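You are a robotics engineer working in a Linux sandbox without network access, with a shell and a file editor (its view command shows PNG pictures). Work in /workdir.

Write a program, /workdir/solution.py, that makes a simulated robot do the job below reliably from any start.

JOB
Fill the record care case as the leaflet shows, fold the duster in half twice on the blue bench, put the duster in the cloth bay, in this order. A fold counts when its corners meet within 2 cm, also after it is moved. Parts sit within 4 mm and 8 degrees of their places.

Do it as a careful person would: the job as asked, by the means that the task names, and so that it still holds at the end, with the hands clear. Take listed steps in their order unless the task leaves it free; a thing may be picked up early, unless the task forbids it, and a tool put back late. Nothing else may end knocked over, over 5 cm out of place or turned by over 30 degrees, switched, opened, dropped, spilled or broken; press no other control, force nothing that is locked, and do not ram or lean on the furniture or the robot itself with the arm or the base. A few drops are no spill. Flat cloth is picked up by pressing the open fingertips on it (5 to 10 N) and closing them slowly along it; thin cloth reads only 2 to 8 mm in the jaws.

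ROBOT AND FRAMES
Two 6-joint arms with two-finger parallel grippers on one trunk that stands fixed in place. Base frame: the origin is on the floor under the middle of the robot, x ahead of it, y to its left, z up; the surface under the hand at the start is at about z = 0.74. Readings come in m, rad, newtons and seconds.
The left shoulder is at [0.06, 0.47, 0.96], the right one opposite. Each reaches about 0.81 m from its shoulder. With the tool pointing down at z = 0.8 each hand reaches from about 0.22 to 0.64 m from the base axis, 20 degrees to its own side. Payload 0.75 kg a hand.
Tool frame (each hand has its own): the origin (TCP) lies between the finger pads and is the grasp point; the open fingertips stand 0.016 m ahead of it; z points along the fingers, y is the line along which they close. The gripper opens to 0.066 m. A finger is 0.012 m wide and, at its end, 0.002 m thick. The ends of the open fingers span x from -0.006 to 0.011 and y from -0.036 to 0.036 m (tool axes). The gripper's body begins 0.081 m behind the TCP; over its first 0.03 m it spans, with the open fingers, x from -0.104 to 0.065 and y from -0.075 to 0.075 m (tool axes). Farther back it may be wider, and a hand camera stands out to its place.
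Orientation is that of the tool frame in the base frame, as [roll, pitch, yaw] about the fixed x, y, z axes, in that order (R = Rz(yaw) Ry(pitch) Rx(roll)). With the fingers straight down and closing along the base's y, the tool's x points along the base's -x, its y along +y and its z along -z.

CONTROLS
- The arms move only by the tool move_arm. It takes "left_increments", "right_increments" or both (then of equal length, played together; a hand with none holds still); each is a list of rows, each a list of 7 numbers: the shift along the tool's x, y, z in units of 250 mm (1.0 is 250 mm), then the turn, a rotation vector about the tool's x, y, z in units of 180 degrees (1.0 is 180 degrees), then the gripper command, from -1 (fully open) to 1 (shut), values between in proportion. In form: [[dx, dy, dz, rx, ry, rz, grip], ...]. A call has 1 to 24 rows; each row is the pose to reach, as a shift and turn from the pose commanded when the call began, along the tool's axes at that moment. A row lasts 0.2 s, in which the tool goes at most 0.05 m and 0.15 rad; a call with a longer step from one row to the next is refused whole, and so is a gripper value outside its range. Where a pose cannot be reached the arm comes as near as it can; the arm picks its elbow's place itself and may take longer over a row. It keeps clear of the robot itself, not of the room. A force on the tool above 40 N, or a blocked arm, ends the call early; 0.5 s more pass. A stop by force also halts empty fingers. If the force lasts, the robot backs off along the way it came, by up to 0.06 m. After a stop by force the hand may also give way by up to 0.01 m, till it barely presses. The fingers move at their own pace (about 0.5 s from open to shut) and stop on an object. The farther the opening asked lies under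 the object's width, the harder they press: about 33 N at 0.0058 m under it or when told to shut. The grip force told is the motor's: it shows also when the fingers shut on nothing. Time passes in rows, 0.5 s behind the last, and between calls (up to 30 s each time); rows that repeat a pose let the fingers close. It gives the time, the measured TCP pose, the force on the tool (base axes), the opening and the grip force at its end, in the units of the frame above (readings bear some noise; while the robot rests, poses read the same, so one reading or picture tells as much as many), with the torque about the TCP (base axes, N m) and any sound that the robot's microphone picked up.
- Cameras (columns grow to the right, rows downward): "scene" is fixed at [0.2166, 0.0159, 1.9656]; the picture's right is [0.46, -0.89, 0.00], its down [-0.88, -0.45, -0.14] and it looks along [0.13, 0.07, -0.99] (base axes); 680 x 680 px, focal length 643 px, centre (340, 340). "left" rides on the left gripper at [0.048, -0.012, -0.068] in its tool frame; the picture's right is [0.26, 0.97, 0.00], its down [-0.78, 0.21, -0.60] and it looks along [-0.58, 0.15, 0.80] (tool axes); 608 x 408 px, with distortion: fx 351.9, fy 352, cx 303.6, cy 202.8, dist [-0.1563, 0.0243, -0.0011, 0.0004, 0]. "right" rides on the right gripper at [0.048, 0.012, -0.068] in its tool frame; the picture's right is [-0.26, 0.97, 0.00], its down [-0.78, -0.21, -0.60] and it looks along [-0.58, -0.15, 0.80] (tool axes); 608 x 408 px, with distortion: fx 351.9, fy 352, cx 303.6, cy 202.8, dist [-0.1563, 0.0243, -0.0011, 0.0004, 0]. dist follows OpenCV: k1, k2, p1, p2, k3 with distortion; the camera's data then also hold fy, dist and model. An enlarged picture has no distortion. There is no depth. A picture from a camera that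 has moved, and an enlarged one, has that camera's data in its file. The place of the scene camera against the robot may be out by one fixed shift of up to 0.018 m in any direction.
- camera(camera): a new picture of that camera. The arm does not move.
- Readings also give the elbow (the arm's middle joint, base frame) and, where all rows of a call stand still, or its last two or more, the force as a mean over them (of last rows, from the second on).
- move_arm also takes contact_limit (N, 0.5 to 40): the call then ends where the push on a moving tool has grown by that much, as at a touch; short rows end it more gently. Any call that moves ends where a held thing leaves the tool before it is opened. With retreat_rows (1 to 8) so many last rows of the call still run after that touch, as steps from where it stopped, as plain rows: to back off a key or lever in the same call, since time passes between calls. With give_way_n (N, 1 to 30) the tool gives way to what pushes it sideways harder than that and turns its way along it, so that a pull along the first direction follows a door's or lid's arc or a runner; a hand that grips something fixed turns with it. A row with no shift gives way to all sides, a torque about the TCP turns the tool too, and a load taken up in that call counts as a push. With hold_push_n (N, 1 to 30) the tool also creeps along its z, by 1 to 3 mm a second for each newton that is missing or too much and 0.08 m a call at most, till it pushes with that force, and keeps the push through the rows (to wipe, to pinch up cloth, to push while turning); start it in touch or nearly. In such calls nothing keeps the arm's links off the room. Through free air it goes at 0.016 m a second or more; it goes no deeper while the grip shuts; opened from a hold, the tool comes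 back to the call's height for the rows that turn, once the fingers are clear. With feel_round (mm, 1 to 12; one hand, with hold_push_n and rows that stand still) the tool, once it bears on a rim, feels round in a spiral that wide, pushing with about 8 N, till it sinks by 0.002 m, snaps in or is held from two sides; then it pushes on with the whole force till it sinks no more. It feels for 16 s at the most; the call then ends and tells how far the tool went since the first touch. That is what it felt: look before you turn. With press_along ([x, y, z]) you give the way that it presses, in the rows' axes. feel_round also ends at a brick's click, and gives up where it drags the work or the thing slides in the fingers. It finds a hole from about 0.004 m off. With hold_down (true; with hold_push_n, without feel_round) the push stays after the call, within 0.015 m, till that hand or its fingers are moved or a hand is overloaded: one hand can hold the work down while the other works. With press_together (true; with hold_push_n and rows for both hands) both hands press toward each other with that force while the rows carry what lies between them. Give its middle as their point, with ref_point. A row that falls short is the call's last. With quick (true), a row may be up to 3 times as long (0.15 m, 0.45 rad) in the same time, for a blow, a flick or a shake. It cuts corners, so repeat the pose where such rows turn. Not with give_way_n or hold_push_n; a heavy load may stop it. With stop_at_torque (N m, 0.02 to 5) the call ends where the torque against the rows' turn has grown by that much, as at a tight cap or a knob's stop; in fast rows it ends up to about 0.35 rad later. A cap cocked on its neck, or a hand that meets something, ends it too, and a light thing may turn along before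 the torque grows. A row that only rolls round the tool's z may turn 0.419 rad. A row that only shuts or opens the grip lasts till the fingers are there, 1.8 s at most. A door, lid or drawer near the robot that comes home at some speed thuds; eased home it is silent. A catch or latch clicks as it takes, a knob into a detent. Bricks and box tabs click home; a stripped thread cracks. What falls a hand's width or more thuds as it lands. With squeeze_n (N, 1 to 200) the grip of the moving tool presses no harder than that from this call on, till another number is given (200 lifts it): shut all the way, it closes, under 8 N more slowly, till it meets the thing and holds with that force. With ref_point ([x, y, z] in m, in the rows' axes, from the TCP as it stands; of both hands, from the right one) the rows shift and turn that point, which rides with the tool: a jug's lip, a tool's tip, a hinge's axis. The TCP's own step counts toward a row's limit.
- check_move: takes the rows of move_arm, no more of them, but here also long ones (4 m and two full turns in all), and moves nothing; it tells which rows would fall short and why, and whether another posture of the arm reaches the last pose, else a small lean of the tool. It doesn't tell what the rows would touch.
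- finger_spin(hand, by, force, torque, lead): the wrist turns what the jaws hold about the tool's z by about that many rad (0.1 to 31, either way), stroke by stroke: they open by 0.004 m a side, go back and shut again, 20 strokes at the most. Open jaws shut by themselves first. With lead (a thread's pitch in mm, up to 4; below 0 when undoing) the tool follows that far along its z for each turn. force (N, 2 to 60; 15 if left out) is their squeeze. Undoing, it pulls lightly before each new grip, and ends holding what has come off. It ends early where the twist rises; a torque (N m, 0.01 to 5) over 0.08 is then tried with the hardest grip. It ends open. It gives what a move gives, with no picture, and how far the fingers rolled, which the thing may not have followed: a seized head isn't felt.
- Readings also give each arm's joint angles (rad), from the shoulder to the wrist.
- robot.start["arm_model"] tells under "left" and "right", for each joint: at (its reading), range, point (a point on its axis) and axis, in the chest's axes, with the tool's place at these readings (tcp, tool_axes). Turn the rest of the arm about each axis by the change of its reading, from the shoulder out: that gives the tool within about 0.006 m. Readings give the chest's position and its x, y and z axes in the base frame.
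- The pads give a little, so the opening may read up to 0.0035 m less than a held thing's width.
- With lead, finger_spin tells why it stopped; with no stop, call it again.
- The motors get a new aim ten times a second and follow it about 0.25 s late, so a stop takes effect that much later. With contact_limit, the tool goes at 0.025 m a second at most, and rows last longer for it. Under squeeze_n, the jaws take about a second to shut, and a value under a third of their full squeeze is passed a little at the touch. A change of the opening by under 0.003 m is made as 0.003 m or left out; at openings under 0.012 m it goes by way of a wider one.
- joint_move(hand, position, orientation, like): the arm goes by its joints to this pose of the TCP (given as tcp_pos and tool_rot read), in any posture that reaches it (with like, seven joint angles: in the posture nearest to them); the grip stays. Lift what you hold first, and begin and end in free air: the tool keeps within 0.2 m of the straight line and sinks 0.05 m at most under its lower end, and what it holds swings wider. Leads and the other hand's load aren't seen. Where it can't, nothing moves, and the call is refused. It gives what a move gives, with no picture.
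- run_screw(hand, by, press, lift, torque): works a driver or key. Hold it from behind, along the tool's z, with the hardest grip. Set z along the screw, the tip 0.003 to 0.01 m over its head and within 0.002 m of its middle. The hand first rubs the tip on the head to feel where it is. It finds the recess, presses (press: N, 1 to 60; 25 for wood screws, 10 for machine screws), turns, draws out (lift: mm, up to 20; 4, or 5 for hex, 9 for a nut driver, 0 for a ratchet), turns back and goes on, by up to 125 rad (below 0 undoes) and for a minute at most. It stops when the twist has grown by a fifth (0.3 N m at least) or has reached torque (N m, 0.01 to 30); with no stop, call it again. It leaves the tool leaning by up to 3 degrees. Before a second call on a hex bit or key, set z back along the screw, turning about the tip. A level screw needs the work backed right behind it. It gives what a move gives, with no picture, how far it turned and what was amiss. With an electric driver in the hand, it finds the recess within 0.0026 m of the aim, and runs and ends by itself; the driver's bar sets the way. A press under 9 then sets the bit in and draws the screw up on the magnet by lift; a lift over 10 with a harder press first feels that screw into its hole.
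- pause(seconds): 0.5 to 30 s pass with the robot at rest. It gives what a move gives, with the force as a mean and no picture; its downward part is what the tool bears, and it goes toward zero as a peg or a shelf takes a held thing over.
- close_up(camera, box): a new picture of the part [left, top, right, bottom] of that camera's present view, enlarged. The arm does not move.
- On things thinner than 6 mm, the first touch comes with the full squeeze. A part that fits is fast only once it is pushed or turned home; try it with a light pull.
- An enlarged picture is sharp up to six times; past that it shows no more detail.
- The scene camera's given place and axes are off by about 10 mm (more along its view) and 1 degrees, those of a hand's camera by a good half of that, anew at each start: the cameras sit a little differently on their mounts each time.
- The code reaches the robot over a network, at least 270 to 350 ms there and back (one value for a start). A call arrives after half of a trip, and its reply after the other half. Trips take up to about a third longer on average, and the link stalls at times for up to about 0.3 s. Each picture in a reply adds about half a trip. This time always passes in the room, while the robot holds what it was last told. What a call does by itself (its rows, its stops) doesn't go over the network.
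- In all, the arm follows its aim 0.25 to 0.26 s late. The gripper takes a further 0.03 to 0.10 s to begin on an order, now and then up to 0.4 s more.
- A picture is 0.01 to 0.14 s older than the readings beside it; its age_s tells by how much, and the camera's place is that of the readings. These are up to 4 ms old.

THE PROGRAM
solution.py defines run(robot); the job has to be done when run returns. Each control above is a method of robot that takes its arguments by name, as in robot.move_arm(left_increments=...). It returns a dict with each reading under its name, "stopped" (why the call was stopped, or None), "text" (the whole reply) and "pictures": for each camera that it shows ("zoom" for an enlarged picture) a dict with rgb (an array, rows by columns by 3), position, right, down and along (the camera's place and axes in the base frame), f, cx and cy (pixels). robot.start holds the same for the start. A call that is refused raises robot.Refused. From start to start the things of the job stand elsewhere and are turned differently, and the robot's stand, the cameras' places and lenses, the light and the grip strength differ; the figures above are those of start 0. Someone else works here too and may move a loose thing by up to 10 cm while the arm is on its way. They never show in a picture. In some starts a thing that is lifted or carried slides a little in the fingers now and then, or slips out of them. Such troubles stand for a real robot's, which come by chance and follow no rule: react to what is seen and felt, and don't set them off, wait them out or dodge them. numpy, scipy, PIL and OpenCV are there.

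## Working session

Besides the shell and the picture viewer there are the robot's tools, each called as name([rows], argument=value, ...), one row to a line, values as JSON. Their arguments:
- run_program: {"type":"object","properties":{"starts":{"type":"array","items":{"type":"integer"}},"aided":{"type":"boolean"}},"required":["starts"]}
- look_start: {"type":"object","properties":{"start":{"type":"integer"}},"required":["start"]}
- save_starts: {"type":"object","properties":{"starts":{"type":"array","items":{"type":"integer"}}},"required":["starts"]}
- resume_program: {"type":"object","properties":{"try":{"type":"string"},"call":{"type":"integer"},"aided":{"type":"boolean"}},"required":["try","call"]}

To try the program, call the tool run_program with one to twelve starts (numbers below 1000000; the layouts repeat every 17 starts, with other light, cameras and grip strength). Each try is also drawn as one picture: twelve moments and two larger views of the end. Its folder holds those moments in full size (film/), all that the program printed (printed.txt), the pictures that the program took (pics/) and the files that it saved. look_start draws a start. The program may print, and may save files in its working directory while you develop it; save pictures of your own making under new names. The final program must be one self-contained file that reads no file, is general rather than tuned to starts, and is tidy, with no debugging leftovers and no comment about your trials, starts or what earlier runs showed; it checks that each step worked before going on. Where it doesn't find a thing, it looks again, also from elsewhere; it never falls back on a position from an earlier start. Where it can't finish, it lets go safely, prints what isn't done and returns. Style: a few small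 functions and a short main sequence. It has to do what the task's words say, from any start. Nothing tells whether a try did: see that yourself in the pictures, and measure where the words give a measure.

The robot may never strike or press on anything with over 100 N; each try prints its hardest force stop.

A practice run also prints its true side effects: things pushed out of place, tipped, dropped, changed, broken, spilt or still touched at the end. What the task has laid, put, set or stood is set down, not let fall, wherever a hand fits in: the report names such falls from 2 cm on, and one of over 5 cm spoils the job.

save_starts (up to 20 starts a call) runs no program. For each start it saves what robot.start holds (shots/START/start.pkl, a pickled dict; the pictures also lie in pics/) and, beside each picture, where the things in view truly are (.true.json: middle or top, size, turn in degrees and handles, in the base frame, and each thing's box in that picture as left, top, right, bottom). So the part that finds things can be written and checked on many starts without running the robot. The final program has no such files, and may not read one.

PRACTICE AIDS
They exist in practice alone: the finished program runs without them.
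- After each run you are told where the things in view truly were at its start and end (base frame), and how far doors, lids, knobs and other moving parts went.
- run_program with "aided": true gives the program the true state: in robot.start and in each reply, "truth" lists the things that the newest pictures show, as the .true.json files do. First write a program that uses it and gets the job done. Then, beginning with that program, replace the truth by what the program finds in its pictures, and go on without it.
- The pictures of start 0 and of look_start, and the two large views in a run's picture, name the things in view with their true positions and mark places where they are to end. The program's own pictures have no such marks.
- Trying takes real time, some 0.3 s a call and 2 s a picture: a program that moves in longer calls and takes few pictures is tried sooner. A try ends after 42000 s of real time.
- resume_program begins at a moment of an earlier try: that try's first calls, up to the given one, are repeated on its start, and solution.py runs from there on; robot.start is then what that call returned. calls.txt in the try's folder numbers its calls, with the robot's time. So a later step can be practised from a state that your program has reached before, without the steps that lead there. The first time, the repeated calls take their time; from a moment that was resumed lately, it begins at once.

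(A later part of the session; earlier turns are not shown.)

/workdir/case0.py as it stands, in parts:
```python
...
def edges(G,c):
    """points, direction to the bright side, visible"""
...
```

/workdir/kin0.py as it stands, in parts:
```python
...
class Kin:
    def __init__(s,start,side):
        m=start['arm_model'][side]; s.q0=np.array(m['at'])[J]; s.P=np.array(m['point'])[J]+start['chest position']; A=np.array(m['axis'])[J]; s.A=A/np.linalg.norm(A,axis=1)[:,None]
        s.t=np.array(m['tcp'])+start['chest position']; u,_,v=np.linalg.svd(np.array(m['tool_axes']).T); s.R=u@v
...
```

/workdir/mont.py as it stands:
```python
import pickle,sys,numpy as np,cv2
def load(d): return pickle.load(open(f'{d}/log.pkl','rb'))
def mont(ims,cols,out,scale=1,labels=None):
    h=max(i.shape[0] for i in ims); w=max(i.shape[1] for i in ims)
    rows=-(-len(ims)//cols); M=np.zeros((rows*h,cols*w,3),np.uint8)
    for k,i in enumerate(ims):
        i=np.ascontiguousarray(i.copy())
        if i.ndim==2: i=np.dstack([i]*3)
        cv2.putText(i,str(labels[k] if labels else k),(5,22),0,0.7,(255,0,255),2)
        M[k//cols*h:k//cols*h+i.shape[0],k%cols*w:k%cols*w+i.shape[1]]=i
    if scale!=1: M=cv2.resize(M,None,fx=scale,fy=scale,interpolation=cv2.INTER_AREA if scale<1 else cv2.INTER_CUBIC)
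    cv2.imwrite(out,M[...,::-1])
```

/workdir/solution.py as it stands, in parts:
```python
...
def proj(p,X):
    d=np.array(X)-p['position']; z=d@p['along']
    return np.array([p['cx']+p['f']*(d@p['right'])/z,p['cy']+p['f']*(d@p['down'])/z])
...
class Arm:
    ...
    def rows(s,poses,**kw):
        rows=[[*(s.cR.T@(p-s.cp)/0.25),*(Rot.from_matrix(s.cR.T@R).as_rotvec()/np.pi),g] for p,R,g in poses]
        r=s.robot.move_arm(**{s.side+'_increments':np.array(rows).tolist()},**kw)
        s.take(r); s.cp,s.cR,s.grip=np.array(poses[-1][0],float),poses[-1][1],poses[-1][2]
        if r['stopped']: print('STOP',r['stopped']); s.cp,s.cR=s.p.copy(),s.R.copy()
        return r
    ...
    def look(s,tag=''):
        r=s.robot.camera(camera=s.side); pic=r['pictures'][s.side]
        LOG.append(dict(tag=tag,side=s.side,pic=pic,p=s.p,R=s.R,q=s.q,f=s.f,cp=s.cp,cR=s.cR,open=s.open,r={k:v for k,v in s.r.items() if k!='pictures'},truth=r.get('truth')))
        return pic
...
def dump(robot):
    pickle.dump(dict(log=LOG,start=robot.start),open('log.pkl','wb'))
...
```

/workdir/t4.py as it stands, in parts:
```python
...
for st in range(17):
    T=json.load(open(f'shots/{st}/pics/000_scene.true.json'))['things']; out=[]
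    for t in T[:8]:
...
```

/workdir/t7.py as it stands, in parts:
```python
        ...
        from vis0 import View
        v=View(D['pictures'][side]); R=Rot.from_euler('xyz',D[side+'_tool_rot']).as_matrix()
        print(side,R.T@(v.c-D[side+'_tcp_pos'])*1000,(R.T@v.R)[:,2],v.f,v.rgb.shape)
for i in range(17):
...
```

```bash
mkdir -p /workdir/src; cd /workdir; cat > src/10_geometry.py <<'EOF'
"""Fill the record care case, fold the duster twice and lay it in the cloth bay.

All poses are 4x4 matrices in one room frame: that of the scene camera, levelled on the case.
The case also serves as the target on which both arms are calibrated.
"""
from itertools import product

import cv2
import numpy as np
from scipy.optimize import least_squares
from scipy.spatial.transform import Rotation

BENCH = 0.74


class Unfinished(Exception):
    """A step of the job could not be done."""


# ---------------------------------------------------------------- geometry

def pose(shift=(0, 0, 0), turn=(0, 0, 0)):
    T = np.eye(4)
    T[:3, :3] = cv2.Rodrigues(np.array(turn, float))[0]
    T[:3, 3] = shift
    return T


def flat(x, y, z, yaw=0.0):
    return pose((x, y, z), (0, 0, yaw))


def inv(T):
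    U = np.eye(4)
    U[:3, :3] = T[:3, :3].T
    U[:3, 3] = -U[:3, :3] @ T[:3, 3]
    return U


def apply(T, points):
    return np.asarray(points) @ T[:3, :3].T + T[:3, 3]


def twist(T):
    """Shift and rotation vector of a pose."""
    return np.r_[T[:3, 3], Rotation.from_matrix(T[:3, :3]).as_rotvec()]


def heading(T):
    return np.arctan2(T[1, 0], T[0, 0])


def raised(T, height):
    return pose((0, 0, height)) @ T


def blend(A, B, share):
    step = share * twist(inv(A) @ B)
    return A @ pose(step[:3], step[3:])


def tool(point, yaw, tilt=0.0):
    """Tool pose with the fingers down, leaning by tilt toward the heading yaw; they close across it."""
    return pose(point, (0, 0, yaw)) @ pose(turn=(0, np.pi - tilt, 0))


def unit(v):
    return v / (np.linalg.norm(v, axis=-1, keepdims=True) + 1e-12)


def lift(points, z):
    return np.c_[points, np.broadcast_to(z, len(points))]


def grid(*axes):
    return np.stack(np.meshgrid(*axes, indexing="ij"), -1).reshape(-1, len(axes))


def outside(core, radius, points):
    """Signed distance in the plane from a rectangle of half size core, grown by radius."""
    d = np.abs(points[..., :2]) - core
    return np.linalg.norm(np.maximum(d, 0), axis=-1) + np.minimum(d.max(-1), 0) - radius


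def outline(core, radius, spacing):
    """Points round that grown rectangle, and their outward normals."""
    points, normals = [], []
    if radius > 0:
        count = 4 * int(np.ceil(radius * np.pi / 2 / spacing))
        angle = (np.arange(count) + 0.5) * 2 * np.pi / count
        normals.append(np.c_[np.cos(angle), np.sin(angle)])
        points.append(np.sign(normals[0]) * core + radius * normals[0])
    for axis, sign in product((0, 1), (-1, 1)):
        count = int(2 * core[1 - axis] / spacing)
        along = ((np.arange(count) + 0.5) / max(count, 1) * 2 - 1) * core[1 - axis]
        normals.append(np.tile(sign * np.eye(2)[axis], (count, 1)))
        points.append(normals[-1] * (core[axis] + radius) + np.outer(along, np.eye(2)[1 - axis]))
    return np.vstack(points), np.vstack(normals)

EOF
cat > src/20_vision.py <<'EOF'

# ---------------------------------------------------------------- pictures

class View:
    """A picture with its lens and its camera's pose: as told, and as corrected (T)."""

    def __init__(self, picture):
        self.rgb = picture["rgb"]
        self.smooth = cv2.GaussianBlur(self.rgb.astype(np.float32), (0, 0), 0.8)
        self.focal = np.array([picture["f"], picture.get("fy", picture["f"])])
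        self.centre = np.array([picture["cx"], picture["cy"]]) - 0.5
        self.dist = np.array(picture.get("dist", np.zeros(5)), float)
        axes = np.column_stack([picture[k] for k in ("right", "down", "along")])
        self.told = self.T = pose(picture["position"], Rotation.from_matrix(axes).as_rotvec())
        self.hidden = np.zeros(self.rgb.shape[:2], np.uint8)

    def project(self, points):
        d = (points - self.T[:3, 3]) @ self.T[:3, :3]
        depth = np.maximum(d[..., 2], 1e-3)
        x, y = d[..., 0] / depth, d[..., 1] / depth
        k1, k2, p1, p2, k3 = self.dist
        r2 = np.minimum(x * x + y * y, 2.0)
        gain = 1 + r2 * (k1 + r2 * (k2 + r2 * k3))
        bent = [x * gain + 2 * p1 * x * y + p2 * (r2 + 2 * x * x), y * gain + 2 * p2 * x * y + p1 * (r2 + 2 * y * y)]
        return np.stack(bent, -1) * self.focal + self.centre

    def shows(self, pixels, margin=3):
        height, width = self.hidden.shape
        u, v = np.moveaxis(np.clip(pixels, 0, (width - 1, height - 1)).astype(int), -1, 0)
        return (u >= margin) & (u < width - margin) & (v >= margin) & (v < height - margin) & (self.hidden[v, u] == 0)

    def colours(self, pixels):
        """Colours at a table of pixels (rows x columns x 2)."""
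        return cv2.remap(self.smooth, pixels.astype(np.float32), None, cv2.INTER_LINEAR, borderMode=cv2.BORDER_REPLICATE)

    def top_view(self, xs, ys, z):
        """The picture as a map of the plane at height z, and where it is known."""
        pixels = self.project(lift(grid(xs, ys), z)).reshape(len(xs), len(ys), 2)
        return self.colours(pixels), self.shows(pixels)


def edge_pixels(view, edges, T):
    """Those edge points of a model at T that the view can see, with their pixels and normals there."""
    points, tangents = edges(apply(inv(T), view.T[:3, 3]))
    pixels = view.project(apply(T, points))
    along = unit(view.project(apply(T, points + 1e-4 * tangents)) - pixels)
    seen = view.shows(pixels)
    return points[seen], pixels[seen], along[seen] @ [[0, -1], [1, 0]]


def find_edges(view, pixels, normals, span, signed):
    """Offset and strength of the sharpest step in colour (signed: rise in red) along each normal."""
    steps = np.arange(-span - 1, span + 1.01, 0.5)
    line = pixels[:, None] + steps[:, None] * normals[:, None]
    side = (normals @ [[0, 1], [-1, 0]])[:, None]
    profile = sum(view.colours(line + k * side) for k in (-1, 0, 1)) / 3
    rise = profile[:, 2:] - profile[:, :-2]
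    rise = rise[..., 0] if signed else np.linalg.norm(rise, axis=-1) / 1.5
    peak = (rise[:, 1:-1] >= rise[:, :-2]) & (rise[:, 1:-1] >= rise[:, 2:])
    merit = peak * np.sqrt(np.maximum(rise[:, 1:-1], 0)) * np.exp(-0.7 * (steps[2:-2] / span) ** 2)
    best = merit.argmax(1)
    a, b, c = (rise[np.arange(len(best)), best + k] for k in range(3))
    offset = steps[best + 2] + 0.25 * np.clip((a - c) / np.minimum(a - 2 * b + c, -1e-6), -1, 1)
    return offset, np.where(merit.max(1) > 0, b, 0)


def align(view, edges, T, sigma, spans, signed=False):
    """Move a model from T, about as far as sigma allows, till its edges lie on those of the picture.

    Gives the pose, the share of its edges that were found there, and the pose's information matrix.
    """
    start, prior, share, information = T, np.diag(1 / np.square(sigma)), 0.0, np.zeros((6, 6))
    for span in spans:
        points, pixels, normals = edge_pixels(view, edges, T)
        if len(points) < 25:
            return T, 0.0, information
        offset, strength = find_edges(view, pixels, normals, span, signed)
        moved = [view.project(apply(T @ pose(d[:3], d[3:]), points)) for d in 1e-6 * np.eye(6)]
        J = ((np.array(moved) - pixels) * normals).sum(-1).T / 1e-6
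        drift, step = twist(inv(start) @ T), np.zeros(6)
        for scale in span / np.array([1.5, 2.5, 4, 4]):
            weight = np.clip((strength - 1.5) / 6, 0, 1) / (1 + ((offset - J @ step) / scale) ** 2) / scale ** 2
            information = J.T @ (weight[:, None] * J) / 4
            step = np.linalg.solve(information + prior, J.T @ (weight * offset) / 4 - prior @ drift)
        T = T @ pose(step[:3], step[3:])
        share = np.mean((np.abs(offset - J @ step) < span / 2) & (strength > 3))
    return T, share, information


# ---------------------------------------------------------------- the case

FLOOR, FOAM, RIM = 0.006, 0.018, 0.030
CASE = np.array([0.1025, 0.185])
TRAY = (0.0, -0.098), (0.0965, 0.081), 0.0
BAY = (0.0, 0.084), (0.0965, 0.095), 0.0
POCKETS = {  # middle, half size and radius, in the order of the leaflet
    "bubble level": ((0.0, -0.158), (0, 0), 0.015),
    "single adapter": ((0.0, -0.109), (0, 0), 0.020),
    "record weight": ((0.0, -0.049), (0, 0), 0.026),
    "spare stylus pod": ((-0.066, -0.154), (0.016, 0.016), 0.0),
    "record brush": ((-0.066, -0.070), (0.017, 0.047), 0.0),
    "stylus fluid bottle": ((0.066, -0.102), (0, 0), 0.013),
    "stylus brush": ((0.066, -0.154), (0, 0), 0.010),
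    "wash bottle": ((0.066, -0.046), (0, 0), 0.018),
}


def within(shape, points):
    middle, core, radius = shape
    return -outside(core, radius, points[..., :2] - middle)


def case_edges(eye):
    """The edges of the case that can be seen from eye, each directed with its lighter side to the left."""
    found = []

    def depth(shape, points, z):
        return within(shape, eye + (points - eye) * (z - eye[2]) / (points[:, 2:] - eye[2]))

    def add(points, lighter, seen):
        found.append((points[seen], lift(lighter[seen] @ [[0, -1], [1, 0]], 0)))

    for pocket in POCKETS.values():
        points, out = outline(pocket[1], pocket[2], 0.003)
        top, bottom = lift(points + pocket[0], FOAM), lift(points + pocket[0], FLOOR)
        add(top, -out, (depth(pocket, top, FLOOR) > 0.001) & (depth(TRAY, top, RIM) > 0.001))
        add(top, out, (depth(pocket, top, FLOOR) < -0.003) & (depth(TRAY, top, RIM) > 0.001))
        add(bottom, -out, (depth(pocket, bottom, FOAM) > 0.001) & (depth(TRAY, bottom, RIM) > 0.001))
    points, out = outline(CASE, 0, 0.006)
    add(lift(points, RIM), -out, ((eye[:2] - points) * out).sum(1) < -0.005)
    points, out = outline(TRAY[1], 0, 0.006)
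    facing = ((eye[:2] - points - TRAY[0]) * out).sum(1)
    add(lift(points + TRAY[0], RIM), out, facing > 0.005)
    add(lift(points + TRAY[0], FOAM), out, facing < -0.005)
    return tuple(np.vstack(part) for part in zip(*found))


def match_case(view, around, span, yaws):
    """Where a map of the case's light wood best matches the view, within span of a point."""
    cell, half = 0.004, 0.22
    ticks = np.arange(-span - half, span + half, cell)
    colours, known = view.top_view(around[0] + ticks, around[1] + ticks, BENCH + FOAM)
    wood = np.clip((colours[..., 0] - 0.75 * colours[..., 2]) / np.median(view.smooth[..., 1]), 0.25, 0.6)
    wood = np.where(known, wood - 0.4, 0).astype(np.float32)
    inner, best = np.arange(-half, half, cell), (-np.inf,)
    for yaw in yaws:
        points = apply(flat(0, 0, 0, -yaw), lift(grid(inner, inner), 0))
        light = (within(TRAY, points) < 0) | np.any([within(p, points) > 0.001 for p in POCKETS.values()], axis=0)
        edge = outside(CASE, 0, points)
        model = np.where(edge < 0, np.where(within(BAY, points) > 0.01, 0.3, 2.0 * light - 1), -1.0 * (edge < 0.012))
        scores = cv2.matchTemplate(wood, model.reshape(len(inner), -1).astype(np.float32), cv2.TM_CCORR)
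        _, score, _, (column, row) = cv2.minMaxLoc(scores)
        if score > best[0]:
            best = score, flat(around[0] + ticks[row] + half, around[1] + ticks[column] + half, BENCH, yaw)
    return best[1]


def fit_case(view, guess, sigma=(0.02, 0.02, 0.02, 0.05, 0.05, 0.1), spans=(12, 9, 6, 4, 2.5, 1.5, 1.5)):
    return align(view, case_edges, guess, sigma, spans, signed=True)

EOF
cat > src/30_arm.py <<'EOF'

# ---------------------------------------------------------------- the arms

UPPER, FORE, HAND, CRANK = np.hypot(0.05955, 0.3), 0.3, 0.1997, np.arctan2(0.05955, 0.3)
OPEN = 0.066
SAFE = BENCH + 0.16
MOUNTS = {"left": pose((0.0476, -0.0125, -0.0677), (-0.5435, -0.4178, 1.2642)),
          "right": pose((0.0475, 0.0125, -0.0668), (-0.4484, -0.5820, 1.7592))}
ERROR_SIGMA = np.repeat([0.015, 0.05, 0.02, 0.02, 0.004, 0.007], 3)


def forward(q):
    """Tool pose from the shoulder for six joint angles."""
    upper = pose(turn=(0, 0, q[0])) @ pose(turn=(0, q[1] + CRANK, 0)) @ pose((0, 0, UPPER), (0, q[2] - CRANK, 0))
    return upper @ pose((0, 0, FORE), (0, 0, q[3])) @ pose(turn=(0, q[4], 0)) @ pose((0, 0, HAND), (0, 0, q[5]))


def backward(T):
    """Joint angles for a tool pose from the shoulder; the elbow is straight where it is out of reach."""
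    wrist = T[:3, 3] - HAND * T[:3, 2]
    bend = np.arccos(np.clip((wrist @ wrist - UPPER ** 2 - FORE ** 2) / (2 * UPPER * FORE), -1, 1))
    waist = np.arctan2(wrist[1], wrist[0])
    lean = np.arctan2(np.hypot(*wrist[:2]), wrist[2]) - np.arctan2(FORE * np.sin(bend), UPPER + FORE * np.cos(bend))
    M = (pose(turn=(0, 0, waist)) @ pose(turn=(0, lean + bend, 0))).T @ T
    return np.array([waist, lean - CRANK, bend + CRANK, np.arctan2(M[1, 2], M[0, 2]),
                     np.arccos(np.clip(M[2, 2], -1, 1)), np.arctan2(M[2, 1], -M[2, 0])])


def friction_lead(q, direction):
    """How far the joints' aim has to lie from q to hold them there (direction 0) or to move them on (+-1)."""
    reach = np.hypot(*forward(q)[:2, 3])
    sag = np.array([0, 2 + 47 * reach, 5, 0, 0, 0])
    band = np.array([3, 11 + 21 * reach, 7.5, 1.5, 4.5, 2.5])
    return (band * direction - sag) / 1000


def finger_corners(opening, side):
    """Corners of the wedge that holds one finger, in the tool frame."""
    tip = grid((-0.006, 0.011), (0, 0.003), (0.016,))
    root = grid((-0.028, 0.032), (0, 0.028), (-0.045, -0.066))
    return (np.vstack([tip, root]) + (0, opening / 2, 0)) * (1, side, 1)


class Arm:
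    """One arm, moved and read in the room frame."""

    def __init__(self, robot, side):
        self.robot, self.side = robot, side
        self.shoulder = pose(np.add(robot.start["arm_model"][side]["point"][1], robot.start["chest position"]))
        self.errors = np.zeros(18)  # joint offsets, then shift and turn of the arm's foot and of its camera
        self.trim = np.zeros(6)
        self.grip = OPEN
        self.read(robot.start)
        self.aim = self.told

    def read(self, reply):
        turn = Rotation.from_euler("xyz", reply[self.side + "_tool_rot"]).as_rotvec()
        self.told = pose(reply[self.side + "_tcp_pos"], turn)
        self.opening = reply[self.side + "_opening"]
        self.force = np.array(reply[self.side + "_force"])

    @property
    def q(self):
        return backward(inv(self.shoulder) @ self.told)

    @property
    def T(self):
        return self.place(self.q)

    def place(self, q):
        return self.shoulder @ pose(self.errors[6:9], self.errors[9:12]) @ forward(q + self.errors[:6])

    def joints(self, T):
        return backward(inv(self.shoulder @ pose(self.errors[6:9], self.errors[9:12])) @ T) - self.errors[:6]

    def reaches(self, T):
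        q = self.joints(T)
        return abs(q[0]) < 1.5 and q[1] > -0.6 and 0.55 < q[2] < 2.65 and abs(q[3]) < 1.7 and 0.3 < q[4] < 2.1 and abs(q[5]) < 2.9

    def eye(self, told):
        """True pose of the hand camera from the pose told with a picture."""
        mount = MOUNTS[self.side]
        q = backward(inv(self.shoulder) @ told @ inv(mount))
        return self.place(q) @ pose(self.errors[12:15], self.errors[15:]) @ mount

    def look(self):
        view = View(self.robot.camera(camera=self.side)["pictures"][self.side])
        self.told = view.told @ inv(MOUNTS[self.side])
        view.T = self.eye(view.told)
        for side in (-1, 1):
            corners = finger_corners(self.opening, side)
            share = np.linspace(0, 1, 8)[:, None, None, None]
            points = (corners[:4, None] * (1 - share) + corners[None, 4:8] * share).reshape(-1, 3)
            pixels = view.project(apply(self.T, points)).astype(np.int32)
            cv2.fillConvexPoly(view.hidden, cv2.convexHull(pixels), 1)
        return view

    def jump(self, T):
        """Go through free air by the robot's own planning, which also sets the aim anew."""
        self.aim = self.shoulder @ forward(self.joints(T))
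        angles = Rotation.from_matrix(self.aim[:3, :3]).as_euler("xyz")
        self.read(self.robot.joint_move(hand=self.side, position=self.aim[:3, 3].tolist(), orientation=angles.tolist()))

    def send(self, aims, grips, **options):
        """Play joint aims as rows, with more rows between those that lie too far apart."""
        rows, last = [], self.aim
        for q, grip in zip(aims, grips):
            aim = self.shoulder @ forward(q + self.trim)
            step = twist(inv(last) @ aim)
            count = int(max(np.linalg.norm(step[:3]) / 0.047, np.linalg.norm(step[3:]) / 0.14)) + 1
            rows += [(blend(last, aim, (k + 1) / count), 1 - 2 * grip / OPEN) for k in range(count)]
            last = aim
        self.grip = grips[-1]
        for first in range(0, len(rows), 24):
            batch = rows[first:first + 24]
            steps = [[*(twist(inv(self.aim) @ aim) / np.repeat([0.25, np.pi], 3)).tolist(), float(grip)] for aim, grip in batch]
            reply = self.robot.move_arm(**{self.side + "_increments": steps}, **options)
            self.read(reply)
            self.aim = batch[-1][0]
            if reply["stopped"] or "out of reach" in reply["text"]:
                self.aim = self.told
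                return False
        return True

    def follow(self, path, rest=True):
        """Run through joint angles, leading each joint against its friction; at rest the lead is taken off."""
        aims = [q + friction_lead(q, np.clip((q - before) / 0.0012, -1, 1)) for before, q in zip([self.q] + path, path)]
        if rest:
            aims += [aims[-1]] * 2 + [path[-1] + friction_lead(path[-1], 0)]
        return self.send(aims, [self.grip] * len(aims))

    def move(self, *goals, step=0.03, rest=True):
        """Go straight from pose to pose."""
        path, last = [], self.T
        for goal in goals:
            gap = twist(inv(last) @ goal)
            count = int(max(np.linalg.norm(gap[:3]) / step, np.linalg.norm(gap[3:]) / 0.11)) + 1
            path += [self.joints(blend(last, goal, (k + 1) / count)) for k in range(count)]
            last = goal
        return self.follow(path, rest)

    def swing(self, goal):
        """Go to a pose high above the bench by turning all joints evenly."""
        start, end = self.q, self.joints(goal)
        count = int(np.abs((end - start) / (0.07, 0.1, 0.13, 0.12, 0.12, 0.12)).max()) + 1
        return self.follow([start + (end - start) * (k + 1) / count for k in range(count)])

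    def set_jaws(self, opening, rows=1, **options):
        q = self.q
        return self.send([q + friction_lead(q, 0)] * rows, np.linspace(self.grip, opening, rows + 1)[1:], **options)

    def parking(self):
        out = np.sign(self.shoulder[1, 3])
        return tool(self.shoulder[:3, 3] + (0.2, 0.24 * out, 0.04), 0.6 * out)


def viewpoints(arm, case, count):
    """Poses from which the hand camera sees the case, as unlike in their joint angles as can be."""
    middle, options = apply(case, (0, -0.07, FOAM)), []
    for yaw, tilt, distance in product(np.radians(np.arange(-120, 121, 20)), (-0.45, -0.2, 0.05, 0.3), np.arange(0.22, 0.6, 0.06)):
        T = tool((0, 0, 0), yaw, tilt)
        sight = T[:3, :3] @ unit(np.array([-0.42, MOUNTS[arm.side][1, 2], 0.9]))
        T[:3, 3] = middle - distance * sight - apply(T, MOUNTS[arm.side][:3, 3])
        if arm.reaches(T) and 0.27 < T[0, 3] < middle[0] + 0.1 and SAFE < T[2, 3] < SAFE + 0.15:
            options.append((distance, tilt, T))
    if len(options) < count:
        raise Unfinished("the %s hand has no view of the case" % arm.side)
    options.sort(key=lambda option: option[0] + 0.3 * abs(option[1] + 0.2))
    poses = [T for distance, _, T in options if distance < options[0][0] + 0.16]
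    angles, chosen = np.array([arm.joints(T) for T in poses]) * (2, 3, 2, 1.5, 1.5, 0.6), [0]
    while len(chosen) < count:
        chosen.append(np.linalg.norm(angles[:, None] - angles[chosen], axis=-1).min(1).argmax())
    order = [chosen.pop(0)]
    while chosen:
        order.append(chosen.pop(np.linalg.norm(angles[chosen] - angles[order[-1]], axis=1).argmin()))
    return [poses[k] for k in order]


def solve_errors(arm, case, sightings):
    """Set the arm's errors to those that best explain how its camera saw the case."""
    def misfit(errors):
        arm.errors = errors
        gaps = [root @ twist(inv(arm.eye(told) @ seen) @ case) for told, seen, root in sightings]
        return np.r_[np.ravel(gaps), errors / ERROR_SIGMA]

    arm.errors = least_squares(misfit, arm.errors, loss="soft_l1", f_scale=3, x_scale=ERROR_SIGMA, max_nfev=12).x


def sight_case(view, guess):
    """The case as the camera sees it, with the weight of that sighting; None if it is not found."""
    seen, share, information = fit_case(view, guess)
    if share < 0.7:
        return None
    spread = np.linalg.inv(information + np.eye(6)) + np.diag(np.repeat([1.5e-4, 4e-4], 3) ** 2)
    return view.told, inv(view.T) @ seen, np.linalg.cholesky(np.linalg.inv(spread)).T


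def calibrate(arm, case, count=8):
    """Find the arm's errors from pictures of the case."""
    views, sightings = [], []
    for T in viewpoints(arm, case, count):
        arm.swing(T)
        views.append(arm.look())
        guess = case if len(sightings) > 2 else match_case(views[-1], case[:2, 3], 0.09, heading(case) + np.arange(-0.2, 0.21, 0.05))
        sightings += filter(None, [sight_case(views[-1], guess)])
        if sightings:
            solve_errors(arm, case, sightings)
    for view in views:
        view.T = arm.eye(view.told)
    sightings = list(filter(None, [sight_case(view, case) for view in views]))
    if len(sightings) < 5:
        raise Unfinished("the %s hand's camera did not find the case" % arm.side)
    solve_errors(arm, case, sightings)

EOF
cat > src/35_scene.py <<'EOF'

class Scene:
    """The fixed camera, levelled on the case."""

    def __init__(self, robot):
        self.robot = robot
        self.whole = View(robot.camera(camera="scene")["pictures"]["scene"])
        guess = match_case(self.whole, (0.45, -0.1), 0.45, np.radians(np.arange(-180, 180, 4)))
        view = self.zoom(guess[:3, 3], 0.23)
        seen, share, _ = fit_case(view, guess, sigma=(0.02, 0.02, 0.02, 0.02, 0.02, 0.1))
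        if share < 0.6:
            raise Unfinished("the case was not found")
        self.case = flat(seen[0, 3], seen[1, 3], BENCH, heading(seen))
        self.whole.T = self.case @ inv(seen) @ view.T

    def zoom(self, point, half):
        """An enlarged picture of what lies within half of a point."""
        size = np.array(self.whole.rgb.shape[1::-1])
        reach = min(half * self.whole.focal[0] / np.linalg.norm(point - self.whole.T[:3, 3]), size.min() / 2)
        middle = np.clip(self.whole.project(np.asarray(point)), reach, size - reach)
        box = np.r_[middle - reach, middle + reach].round().astype(int).tolist()
        view = View(self.robot.close_up(camera="scene", box=box)["pictures"]["zoom"])
        view.T = self.whole.T
        return view

EOF
cat > dev.py <<'EOF'

# ======== development harness (not part of the final program)
import pickle, time, traceback, sys
LOG=[]; NOTE=open('notes.txt','w')
np.set_printoptions(precision=4,suppress=True,linewidth=200)
CLOCK=[0.0,0]
def note(*a): print('[%d %.0f]'%(CLOCK[1],CLOCK[0]),*a,file=NOTE,flush=True)
class Spy:
    def __init__(s,robot): s._r=robot; s.start=robot.start; s.Refused=robot.Refused; s.truth=robot.start.get('truth')
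    def __getattr__(s,name):
        f=getattr(s._r,name)
        def call(**kw):
            r=f(**kw); CLOCK[1]+=1; CLOCK[0]=r.get('clock',CLOCK[0]); s.last=r
            if r.get('truth'): s.truth=r['truth']
            LOG.append(dict(n=CLOCK[1],call=name,kw=kw,r={k:v for k,v in r.items() if k!='pictures'}))
            extra=[l for l in r['text'].split('\n') if not l.startswith(('clock','left_','right_','chest','taken')) and 'joints allow' not in l and 'times; it' not in l]
            if r['stopped'] or extra: note('REPLY',name,r['stopped'],extra)
            return r
        return call
VIEWS=[]
_vi=View.__init__
def _vinit(s,pic): _vi(s,pic); s.n=CLOCK[1]; VIEWS.append(s); s.meta={k:v for k,v in pic.items() if k!='rgb'}
View.__init__=_vinit
KEEP={}
def thing(robot,name): return [t for t in robot.truth if t['name']==name][0]
def harness(main):
    def run(robot):
        t0=time.process_time(); spy=Spy(robot)
        try: main(spy)
        except Exception: note(traceback.format_exc()); print(traceback.format_exc()[-600:])
        finally:
            note('cpu',time.process_time()-t0)
            pickle.dump(dict(log=LOG,keep=KEEP,start={k:v for k,v in robot.start.items() if k!='pictures'},views=[dict(n=v.n,T=v.T,meta=v.meta,hidden=np.packbits(v.hidden)) for v in VIEWS]),open('log.pkl','wb'))
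    return run
EOF
cat > build.sh <<'EOF'
#!/bin/bash
# build.sh [experiment.py] : src -> solution.py (with the harness if an experiment is named)
cd /workdir; cat src/*.py > core.py
if [ -n "$1" ]; then cat core.py dev.py "$@" > solution.py; else cp core.py solution.py; fi
python3 -m py_compile solution.py
EOF
chmod +x build.sh
cat > tools.py <<'EOF'
import pickle,glob,json,cv2,numpy as np,os
from mont import mont
from core import *
np.set_printoptions(precision=4,suppress=True,linewidth=200)
def rd(pat): return sorted(glob.glob(f'/workdir/runs/{pat}*'))
def load(d): return pickle.load(open(f'{d}/log.pkl','rb'))
def views(d):
    out={}
    for v in load(d)['views']:
        f=glob.glob(f"{d}/pics/{v['n']+1:03d}_*.png") or glob.glob(f"{d}/pics/{v['n']:03d}_*.png")
        out[v['n']]=v
    return out
def view(d,n,D=None):
    D=D or load(d); v=[v for v in D['views'] if v['n']==n][0]
    fs=[f for f in sorted(glob.glob(f'{d}/pics/*.json')) if not f.endswith('true.json') and not os.path.basename(f).startswith('000')]
    fs.sort(key=lambda f:int(os.path.basename(f).split('_')[0]))
    for f in fs:
        m=json.load(open(f))
        if np.allclose(m['position'],v['meta']['position']) and m['cx']==v['meta']['cx'] and m['cy']==v['meta']['cy'] and m['age_s']==v['meta']['age_s']: break
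    else: raise KeyError(n)
    V=View(dict(v['meta'],rgb=cv2.imread(f[:-5]+'.png')[...,::-1].copy())); V.T=v['T']; V.n=n
    V.hidden=np.unpackbits(v['hidden'])[:V.hidden.size].reshape(V.hidden.shape); return V
def dots(im,px,col=(0,255,0),r=10):
    for p in px: cv2.circle(im,tuple(np.clip(np.round(p*16),-1e5,1e5).astype(int).tolist()),r,col,-1,cv2.LINE_AA,4)
    return im
def overlay(v,edges,T,im=None,col=(0,255,0)):
    im=np.ascontiguousarray(v.rgb.copy()) if im is None else im
    cs,_=cv2.findContours(v.hidden,0,1); cv2.drawContours(im,cs,-1,(255,0,0),1)
    return dots(im,edge_pixels(v,edges,T)[1],col)
EOF
cat > e5.py <<'EOF'
def main(robot):
    L,R=Arm(robot,'left'),Arm(robot,'right')
    for a in (L,R): a.jump(a.parking())
    S=Scene(robot); note(S.case[:3,3],heading(S.case)); KEEP['case']=S.case
    for a in (R,L):
        robot.pause(seconds=4); a.read(robot.pause(seconds=0.5)); t=a.told; v=a.look(); note('mount',twist(inv(t)@v.told))
        calibrate(a,S.case); note(a.side,np.degrees(a.errors[:6]),a.errors[6:9]*1000,np.degrees(a.errors[9:12]),a.errors[12:15]*1000,np.degrees(a.errors[15:])); KEEP[a.side]=a.errors
        if a is R:
            for y,yaw in ((-0.12,0),(0.05,0.3)):
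                T=tool(apply(S.case,(0.0,y,0.075)),yaw,0.5); a.swing(raised(T,0.1)); a.move(T); note('err',twist(inv(T)@a.T)*1000); v=a.look(); note('err',twist(inv(T)@a.T)*1000)
                for box in ([90,130,300,330],[200,130,410,330],[310,130,520,330]):
                    z=View(robot.close_up(camera='right',box=box)['pictures']['zoom']); z.T=a.eye(z.told)
                a.move(raised(T,0.1))
        a.swing(a.parking())
    for y in (-0.17,0,0.17): S.zoom(apply(S.case,(0.21,y,0.02)),0.13)
run=harness(main)
EOF
./build.sh e5.py
```

```text
(no output)
```

run_program(starts=[8,7], aided=true)

```text
start 8: the program ran to its end; ended at 95 s after 45 calls; force stops 0; side effects: none; picture: runs/009_start8/film.png
truly, at the start (base frame, m): wash bottle middle [0.616, -0.142, 0.788], turned -70.0 degrees; stylus fluid bottle middle [0.6, -0.244, 0.771], turned -57.0 degrees; stylus brush middle [0.507, -0.371, 0.761], turned -93.0 degrees; record weight middle [0.55, -0.088, 0.762], turned -85.0 degrees; single adapter middle [0.551, -0.167, 0.754], turned -82.0 degrees; bubble level middle [0.548, -0.248, 0.753], turned -85.0 degrees; record brush middle [0.567, 0.009, 0.755], turned -91.0 degrees; spare stylus pod middle [0.62, -0.322, 0.756], turned -108.0 degrees; duster middle [0.47, 0.271, 0.742], its own corners [[0.301, 0.39, 0.741], [0.341, 0.115, 0.741], [0.637, 0.146, 0.741], [0.594, 0.438, 0.741]], 98% lying open; blue bench top [0.625, 0.1, 0.74], turned -90.0 degrees; cloth bay top [0.4, -0.071, 0.746], turned -90.0 degrees; record care case middle [0.4, -0.155, 0.755], turned -90.0 degrees
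truly, at the end (base frame, m): wash bottle middle [0.616, -0.142, 0.788], turned -70.0 degrees; stylus fluid bottle middle [0.6, -0.244, 0.771], turned -57.0 degrees; stylus brush middle [0.507, -0.371, 0.761], turned -93.0 degrees; record weight middle [0.55, -0.088, 0.762], turned -85.0 degrees; single adapter middle [0.551, -0.167, 0.754], turned -82.0 degrees; bubble level middle [0.548, -0.248, 0.753], turned -85.0 degrees; record brush middle [0.567, 0.009, 0.755], turned -91.0 degrees; spare stylus pod middle [0.62, -0.322, 0.756], turned -108.0 degrees; duster middle [0.47, 0.271, 0.742], its own corners [[0.301, 0.39, 0.741], [0.341, 0.115, 0.741], [0.637, 0.146, 0.741], [0.594, 0.438, 0.741]], 98% lying open; blue bench top [0.625, 0.1, 0.74], turned -90.0 degrees; cloth bay top [0.4, -0.071, 0.746], turned -90.0 degrees
27, in run
    try: main(spy)
         ~~~~^^^^^
  File "solution.py", line 539, in main
    calibrate(a,S.case); note(a.side,np.degrees(a.errors[:6]),a.errors[6:9]*1000,np.degrees(a.errors[9:12]),a.errors[12:15]*1000,np.degrees(a.errors[15:])); KEEP[a.side]=a.errors
    ~~~~~~~~~^^^^^^^^^^
  File "solution.py", line 460, in calibrate
    for T in viewpoints(arm, case, count):
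             ~~~~~~~~~~^^^^^^^^^^^^^^^^^^
  File "solution.py", line 426, in viewpoints
    raise Unfinished("the %s hand has no view of the case" % arm.side)
<run_path>.Unfinished: the left hand has no view of the case

start 7: the program ran to its end; ended at 96 s after 43 calls; force stops 0; side effects: none; picture: runs/009_start7/film.png
truly, at the start (base frame, m): wash bottle middle [0.683, -0.301, 0.788], turned -70.0 degrees; stylus fluid bottle middle [0.623, -0.301, 0.771], turned -59.0 degrees; stylus brush middle [0.65, -0.492, 0.761], turned -99.0 degrees; record weight middle [0.635, -0.212, 0.762], turned -78.0 degrees; single adapter middle [0.541, -0.311, 0.754], turned -95.0 degrees; bubble level middle [0.613, -0.451, 0.753], turned -89.0 degrees; record brush middle [0.543, -0.22, 0.755], turned -88.0 degrees; spare stylus pod middle [0.684, -0.413, 0.756], turned -61.0 degrees; duster middle [0.47, 0.071, 0.742], its own corners [[0.301, 0.19, 0.741], [0.341, -0.085, 0.741], [0.637, -0.054, 0.741], [0.594, 0.238, 0.741]], 98% lying open; blue bench top [0.625, -0.1, 0.74], turned -90.0 degrees; cloth bay top [0.4, -0.271, 0.746], turned -90.0 degrees; record care case middle [0.4, -0.355, 0.755], turned -90.0 degrees
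truly, at the end (base frame, m): wash bottle middle [0.683, -0.301, 0.788], turned -70.0 degrees; stylus fluid bottle middle [0.623, -0.301, 0.771], turned -59.0 degrees; stylus brush middle [0.65, -0.492, 0.761], turned -99.0 degrees; record weight middle [0.635, -0.212, 0.762], turned -78.0 degrees; single adapter middle [0.541, -0.311, 0.754], turned -95.0 degrees; bubble level middle [0.613, -0.451, 0.753], turned -89.0 degrees; record brush middle [0.543, -0.22, 0.755], turned -88.0 degrees; spare stylus pod middle [0.684, -0.413, 0.756], turned -61.0 degrees; duster middle [0.47, 0.071, 0.742], its own corners [[0.301, 0.19, 0.741], [0.341, -0.085, 0.741], [0.637, -0.054, 0.741], [0.594, 0.238, 0.741]], 98% lying open; blue bench top [0.625, -0.1, 0.74], turned -90.0 degrees; cloth bay top [0.4, -0.271, 0.746], turned -90.0 degrees
27, in run
    try: main(spy)
         ~~~~^^^^^
  File "solution.py", line 539, in main
    calibrate(a,S.case); note(a.side,np.degrees(a.errors[:6]),a.errors[6:9]*1000,np.degrees(a.errors[9:12]),a.errors[12:15]*1000,np.degrees(a.errors[15:])); KEEP[a.side]=a.errors
    ~~~~~~~~~^^^^^^^^^^
  File "solution.py", line 460, in calibrate
    for T in viewpoints(arm, case, count):
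             ~~~~~~~~~~^^^^^^^^^^^^^^^^^^
  File "solution.py", line 426, in viewpoints
    raise Unfinished("the %s hand has no view of the case" % arm.side)
<run_path>.Unfinished: the left hand has no view of the case
```

```bash
cd /workdir; cat runs/009*/notes.txt; ls runs/009_start8/pics | head -20
```

```text
[4 6] [ 0.3833 -0.3241  0.74  ] 0.00047109507267396547
[7 14] mount [ 0.0475  0.0126 -0.0669 -0.4483 -0.5836  1.7584]
[25 61] right [-0.1444  0.1283 -0.1005  1.1118 -1.5907  2.4585] [-22.9493  30.2471   0.872 ] [ 0.0543 -0.1698 -0.257 ] [-0.9518 -2.3274 -2.3331] [-0.1058 -0.3364  0.0464]
[27 70] err [ 0.166   0.8984  0.1866 -1.0555  3.7441  2.4589]
[28 70] err [ 0.0277  0.8519  0.0456 -0.6115  0.8142  1.1269]
[34 80] err [ 0.1587 -0.0576  0.5888  3.2328  1.6368  1.0149]
[35 80] err [ 0.153   0.1454  0.348   3.8228 -0.4836 -2.0082]
[43 95] mount [ 0.0477 -0.0119 -0.0679 -0.5431 -0.4183  1.2643]
[43 95] Traceback (most recent call last):
  File "solution.py", line 527, in run
    try: main(spy)
         ~~~~^^^^^
  File "solution.py", line 539, in main
    calibrate(a,S.case); note(a.side,np.degrees(a.errors[:6]),a.errors[6:9]*1000,np.degrees(a.errors[9:12]),a.errors[12:15]*1000,np.degrees(a.errors[15:])); KEEP[a.side]=a.errors
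    ~~~~~~~~~^^^^^^^^^^
  File "solution.py", line 460, in calibrate
    for T in viewpoints(arm, case, count):
             ~~~~~~~~~~^^^^^^^^^^^^^^^^^^
  File "solution.py", line 426, in viewpoints
    raise Unfinished("the %s hand has no view of the case" % arm.side)
<run_path>.Unfinished: the left hand has no view of the case

[43 95] cpu 3.480275032
[4 4] [ 0.4145 -0.1537  0.74  ] 0.00539853609518776
[7 13] mount [ 0.0479  0.0124 -0.0666 -0.4498 -0.5823  1.7577]
[25 56] right [ 0.2558 -0.1249 -0.3307 -1.7041 -1.1644  0.2144] [10.1562  1.4623  1.3422] [-0.2925  0.2015  0.4564] [ 5.7633 -1.6104 -5.4429] [0.0749 0.2412 0.0043]
[28 68] err [-0.8338  0.9284 -1.1337 -5.4166 -1.8289  5.2036]
[29 68] err [-0.7695  1.1418 -1.3946 -6.4418 -6.2398  4.4329]
[35 76] err [ 1.1257 -1.1416 -1.0698  1.0922  3.7342  3.7514]
[36 76] err [ 1.8425 -1.0104 -1.0557  0.3575  4.1322  3.1943]
[45 95] mount [ 0.0481 -0.0135 -0.0673 -0.5437 -0.4179  1.2643]
[45 95] Traceback (most recent call last):
  File "solution.py", line 527, in run
    try: main(spy)
         ~~~~^^^^^
  File "solution.py", line 539, in main
    calibrate(a,S.case); note(a.side,np.degrees(a.errors[:6]),a.errors[6:9]*1000,np.degrees(a.errors[9:12]),a.errors[12:15]*1000,np.degrees(a.errors[15:])); KEEP[a.side]=a.errors
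    ~~~~~~~~~^^^^^^^^^^
  File "solution.py", line 460, in calibrate
    for T in viewpoints(arm, case, count):
             ~~~~~~~~~~^^^^^^^^^^^^^^^^^^
  File "solution.py", line 426, in viewpoints
    raise Unfinished("the %s hand has no view of the case" % arm.side)
<run_path>.Unfinished: the left hand has no view of the case

[45 95] cpu 3.6057393170000003
000_left.json
000_left.png
000_right.json
000_right.png
000_scene.json
000_scene.png
003_scene.json
003_scene.png
004_zoom.json
004_zoom.png
008_right.json
008_right.png
012_right.json
012_right.png
015_right.json
015_right.png
018_right.json
018_right.png
021_right.json
021_right.png
```

```bash
cd /workdir && ls && cat build.sh && wc -l src/*.py dev.py tools.py
```

```text
__pycache__
build.sh
case0.py
core.py
dev.py
e1.py
e2.py
e3.py
e4.py
e5.py
fit1.pkl
fit2.pkl
kin0.py
kin1.py
lib0.py
mont.py
pics
runs
shots
solution.py
src
start0
t1.py
t2.py
t3.py
t4.py
t5.py
t6.py
t7.py
tools.py
v
vis0.py
#!/bin/bash
# build.sh [experiment.py] : src -> solution.py (with the harness if an experiment is named)
cd /workdir; cat src/*.py > core.py
if [ -n "$1" ]; then cat core.py dev.py "$@" > solution.py; else cp core.py solution.py; fi
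python3 -m py_compile solution.py
   99 src/10_geometry.py
  160 src/20_vision.py
  214 src/30_arm.py
   25 src/35_scene.py
   34 dev.py
   29 tools.py
  561 total
```

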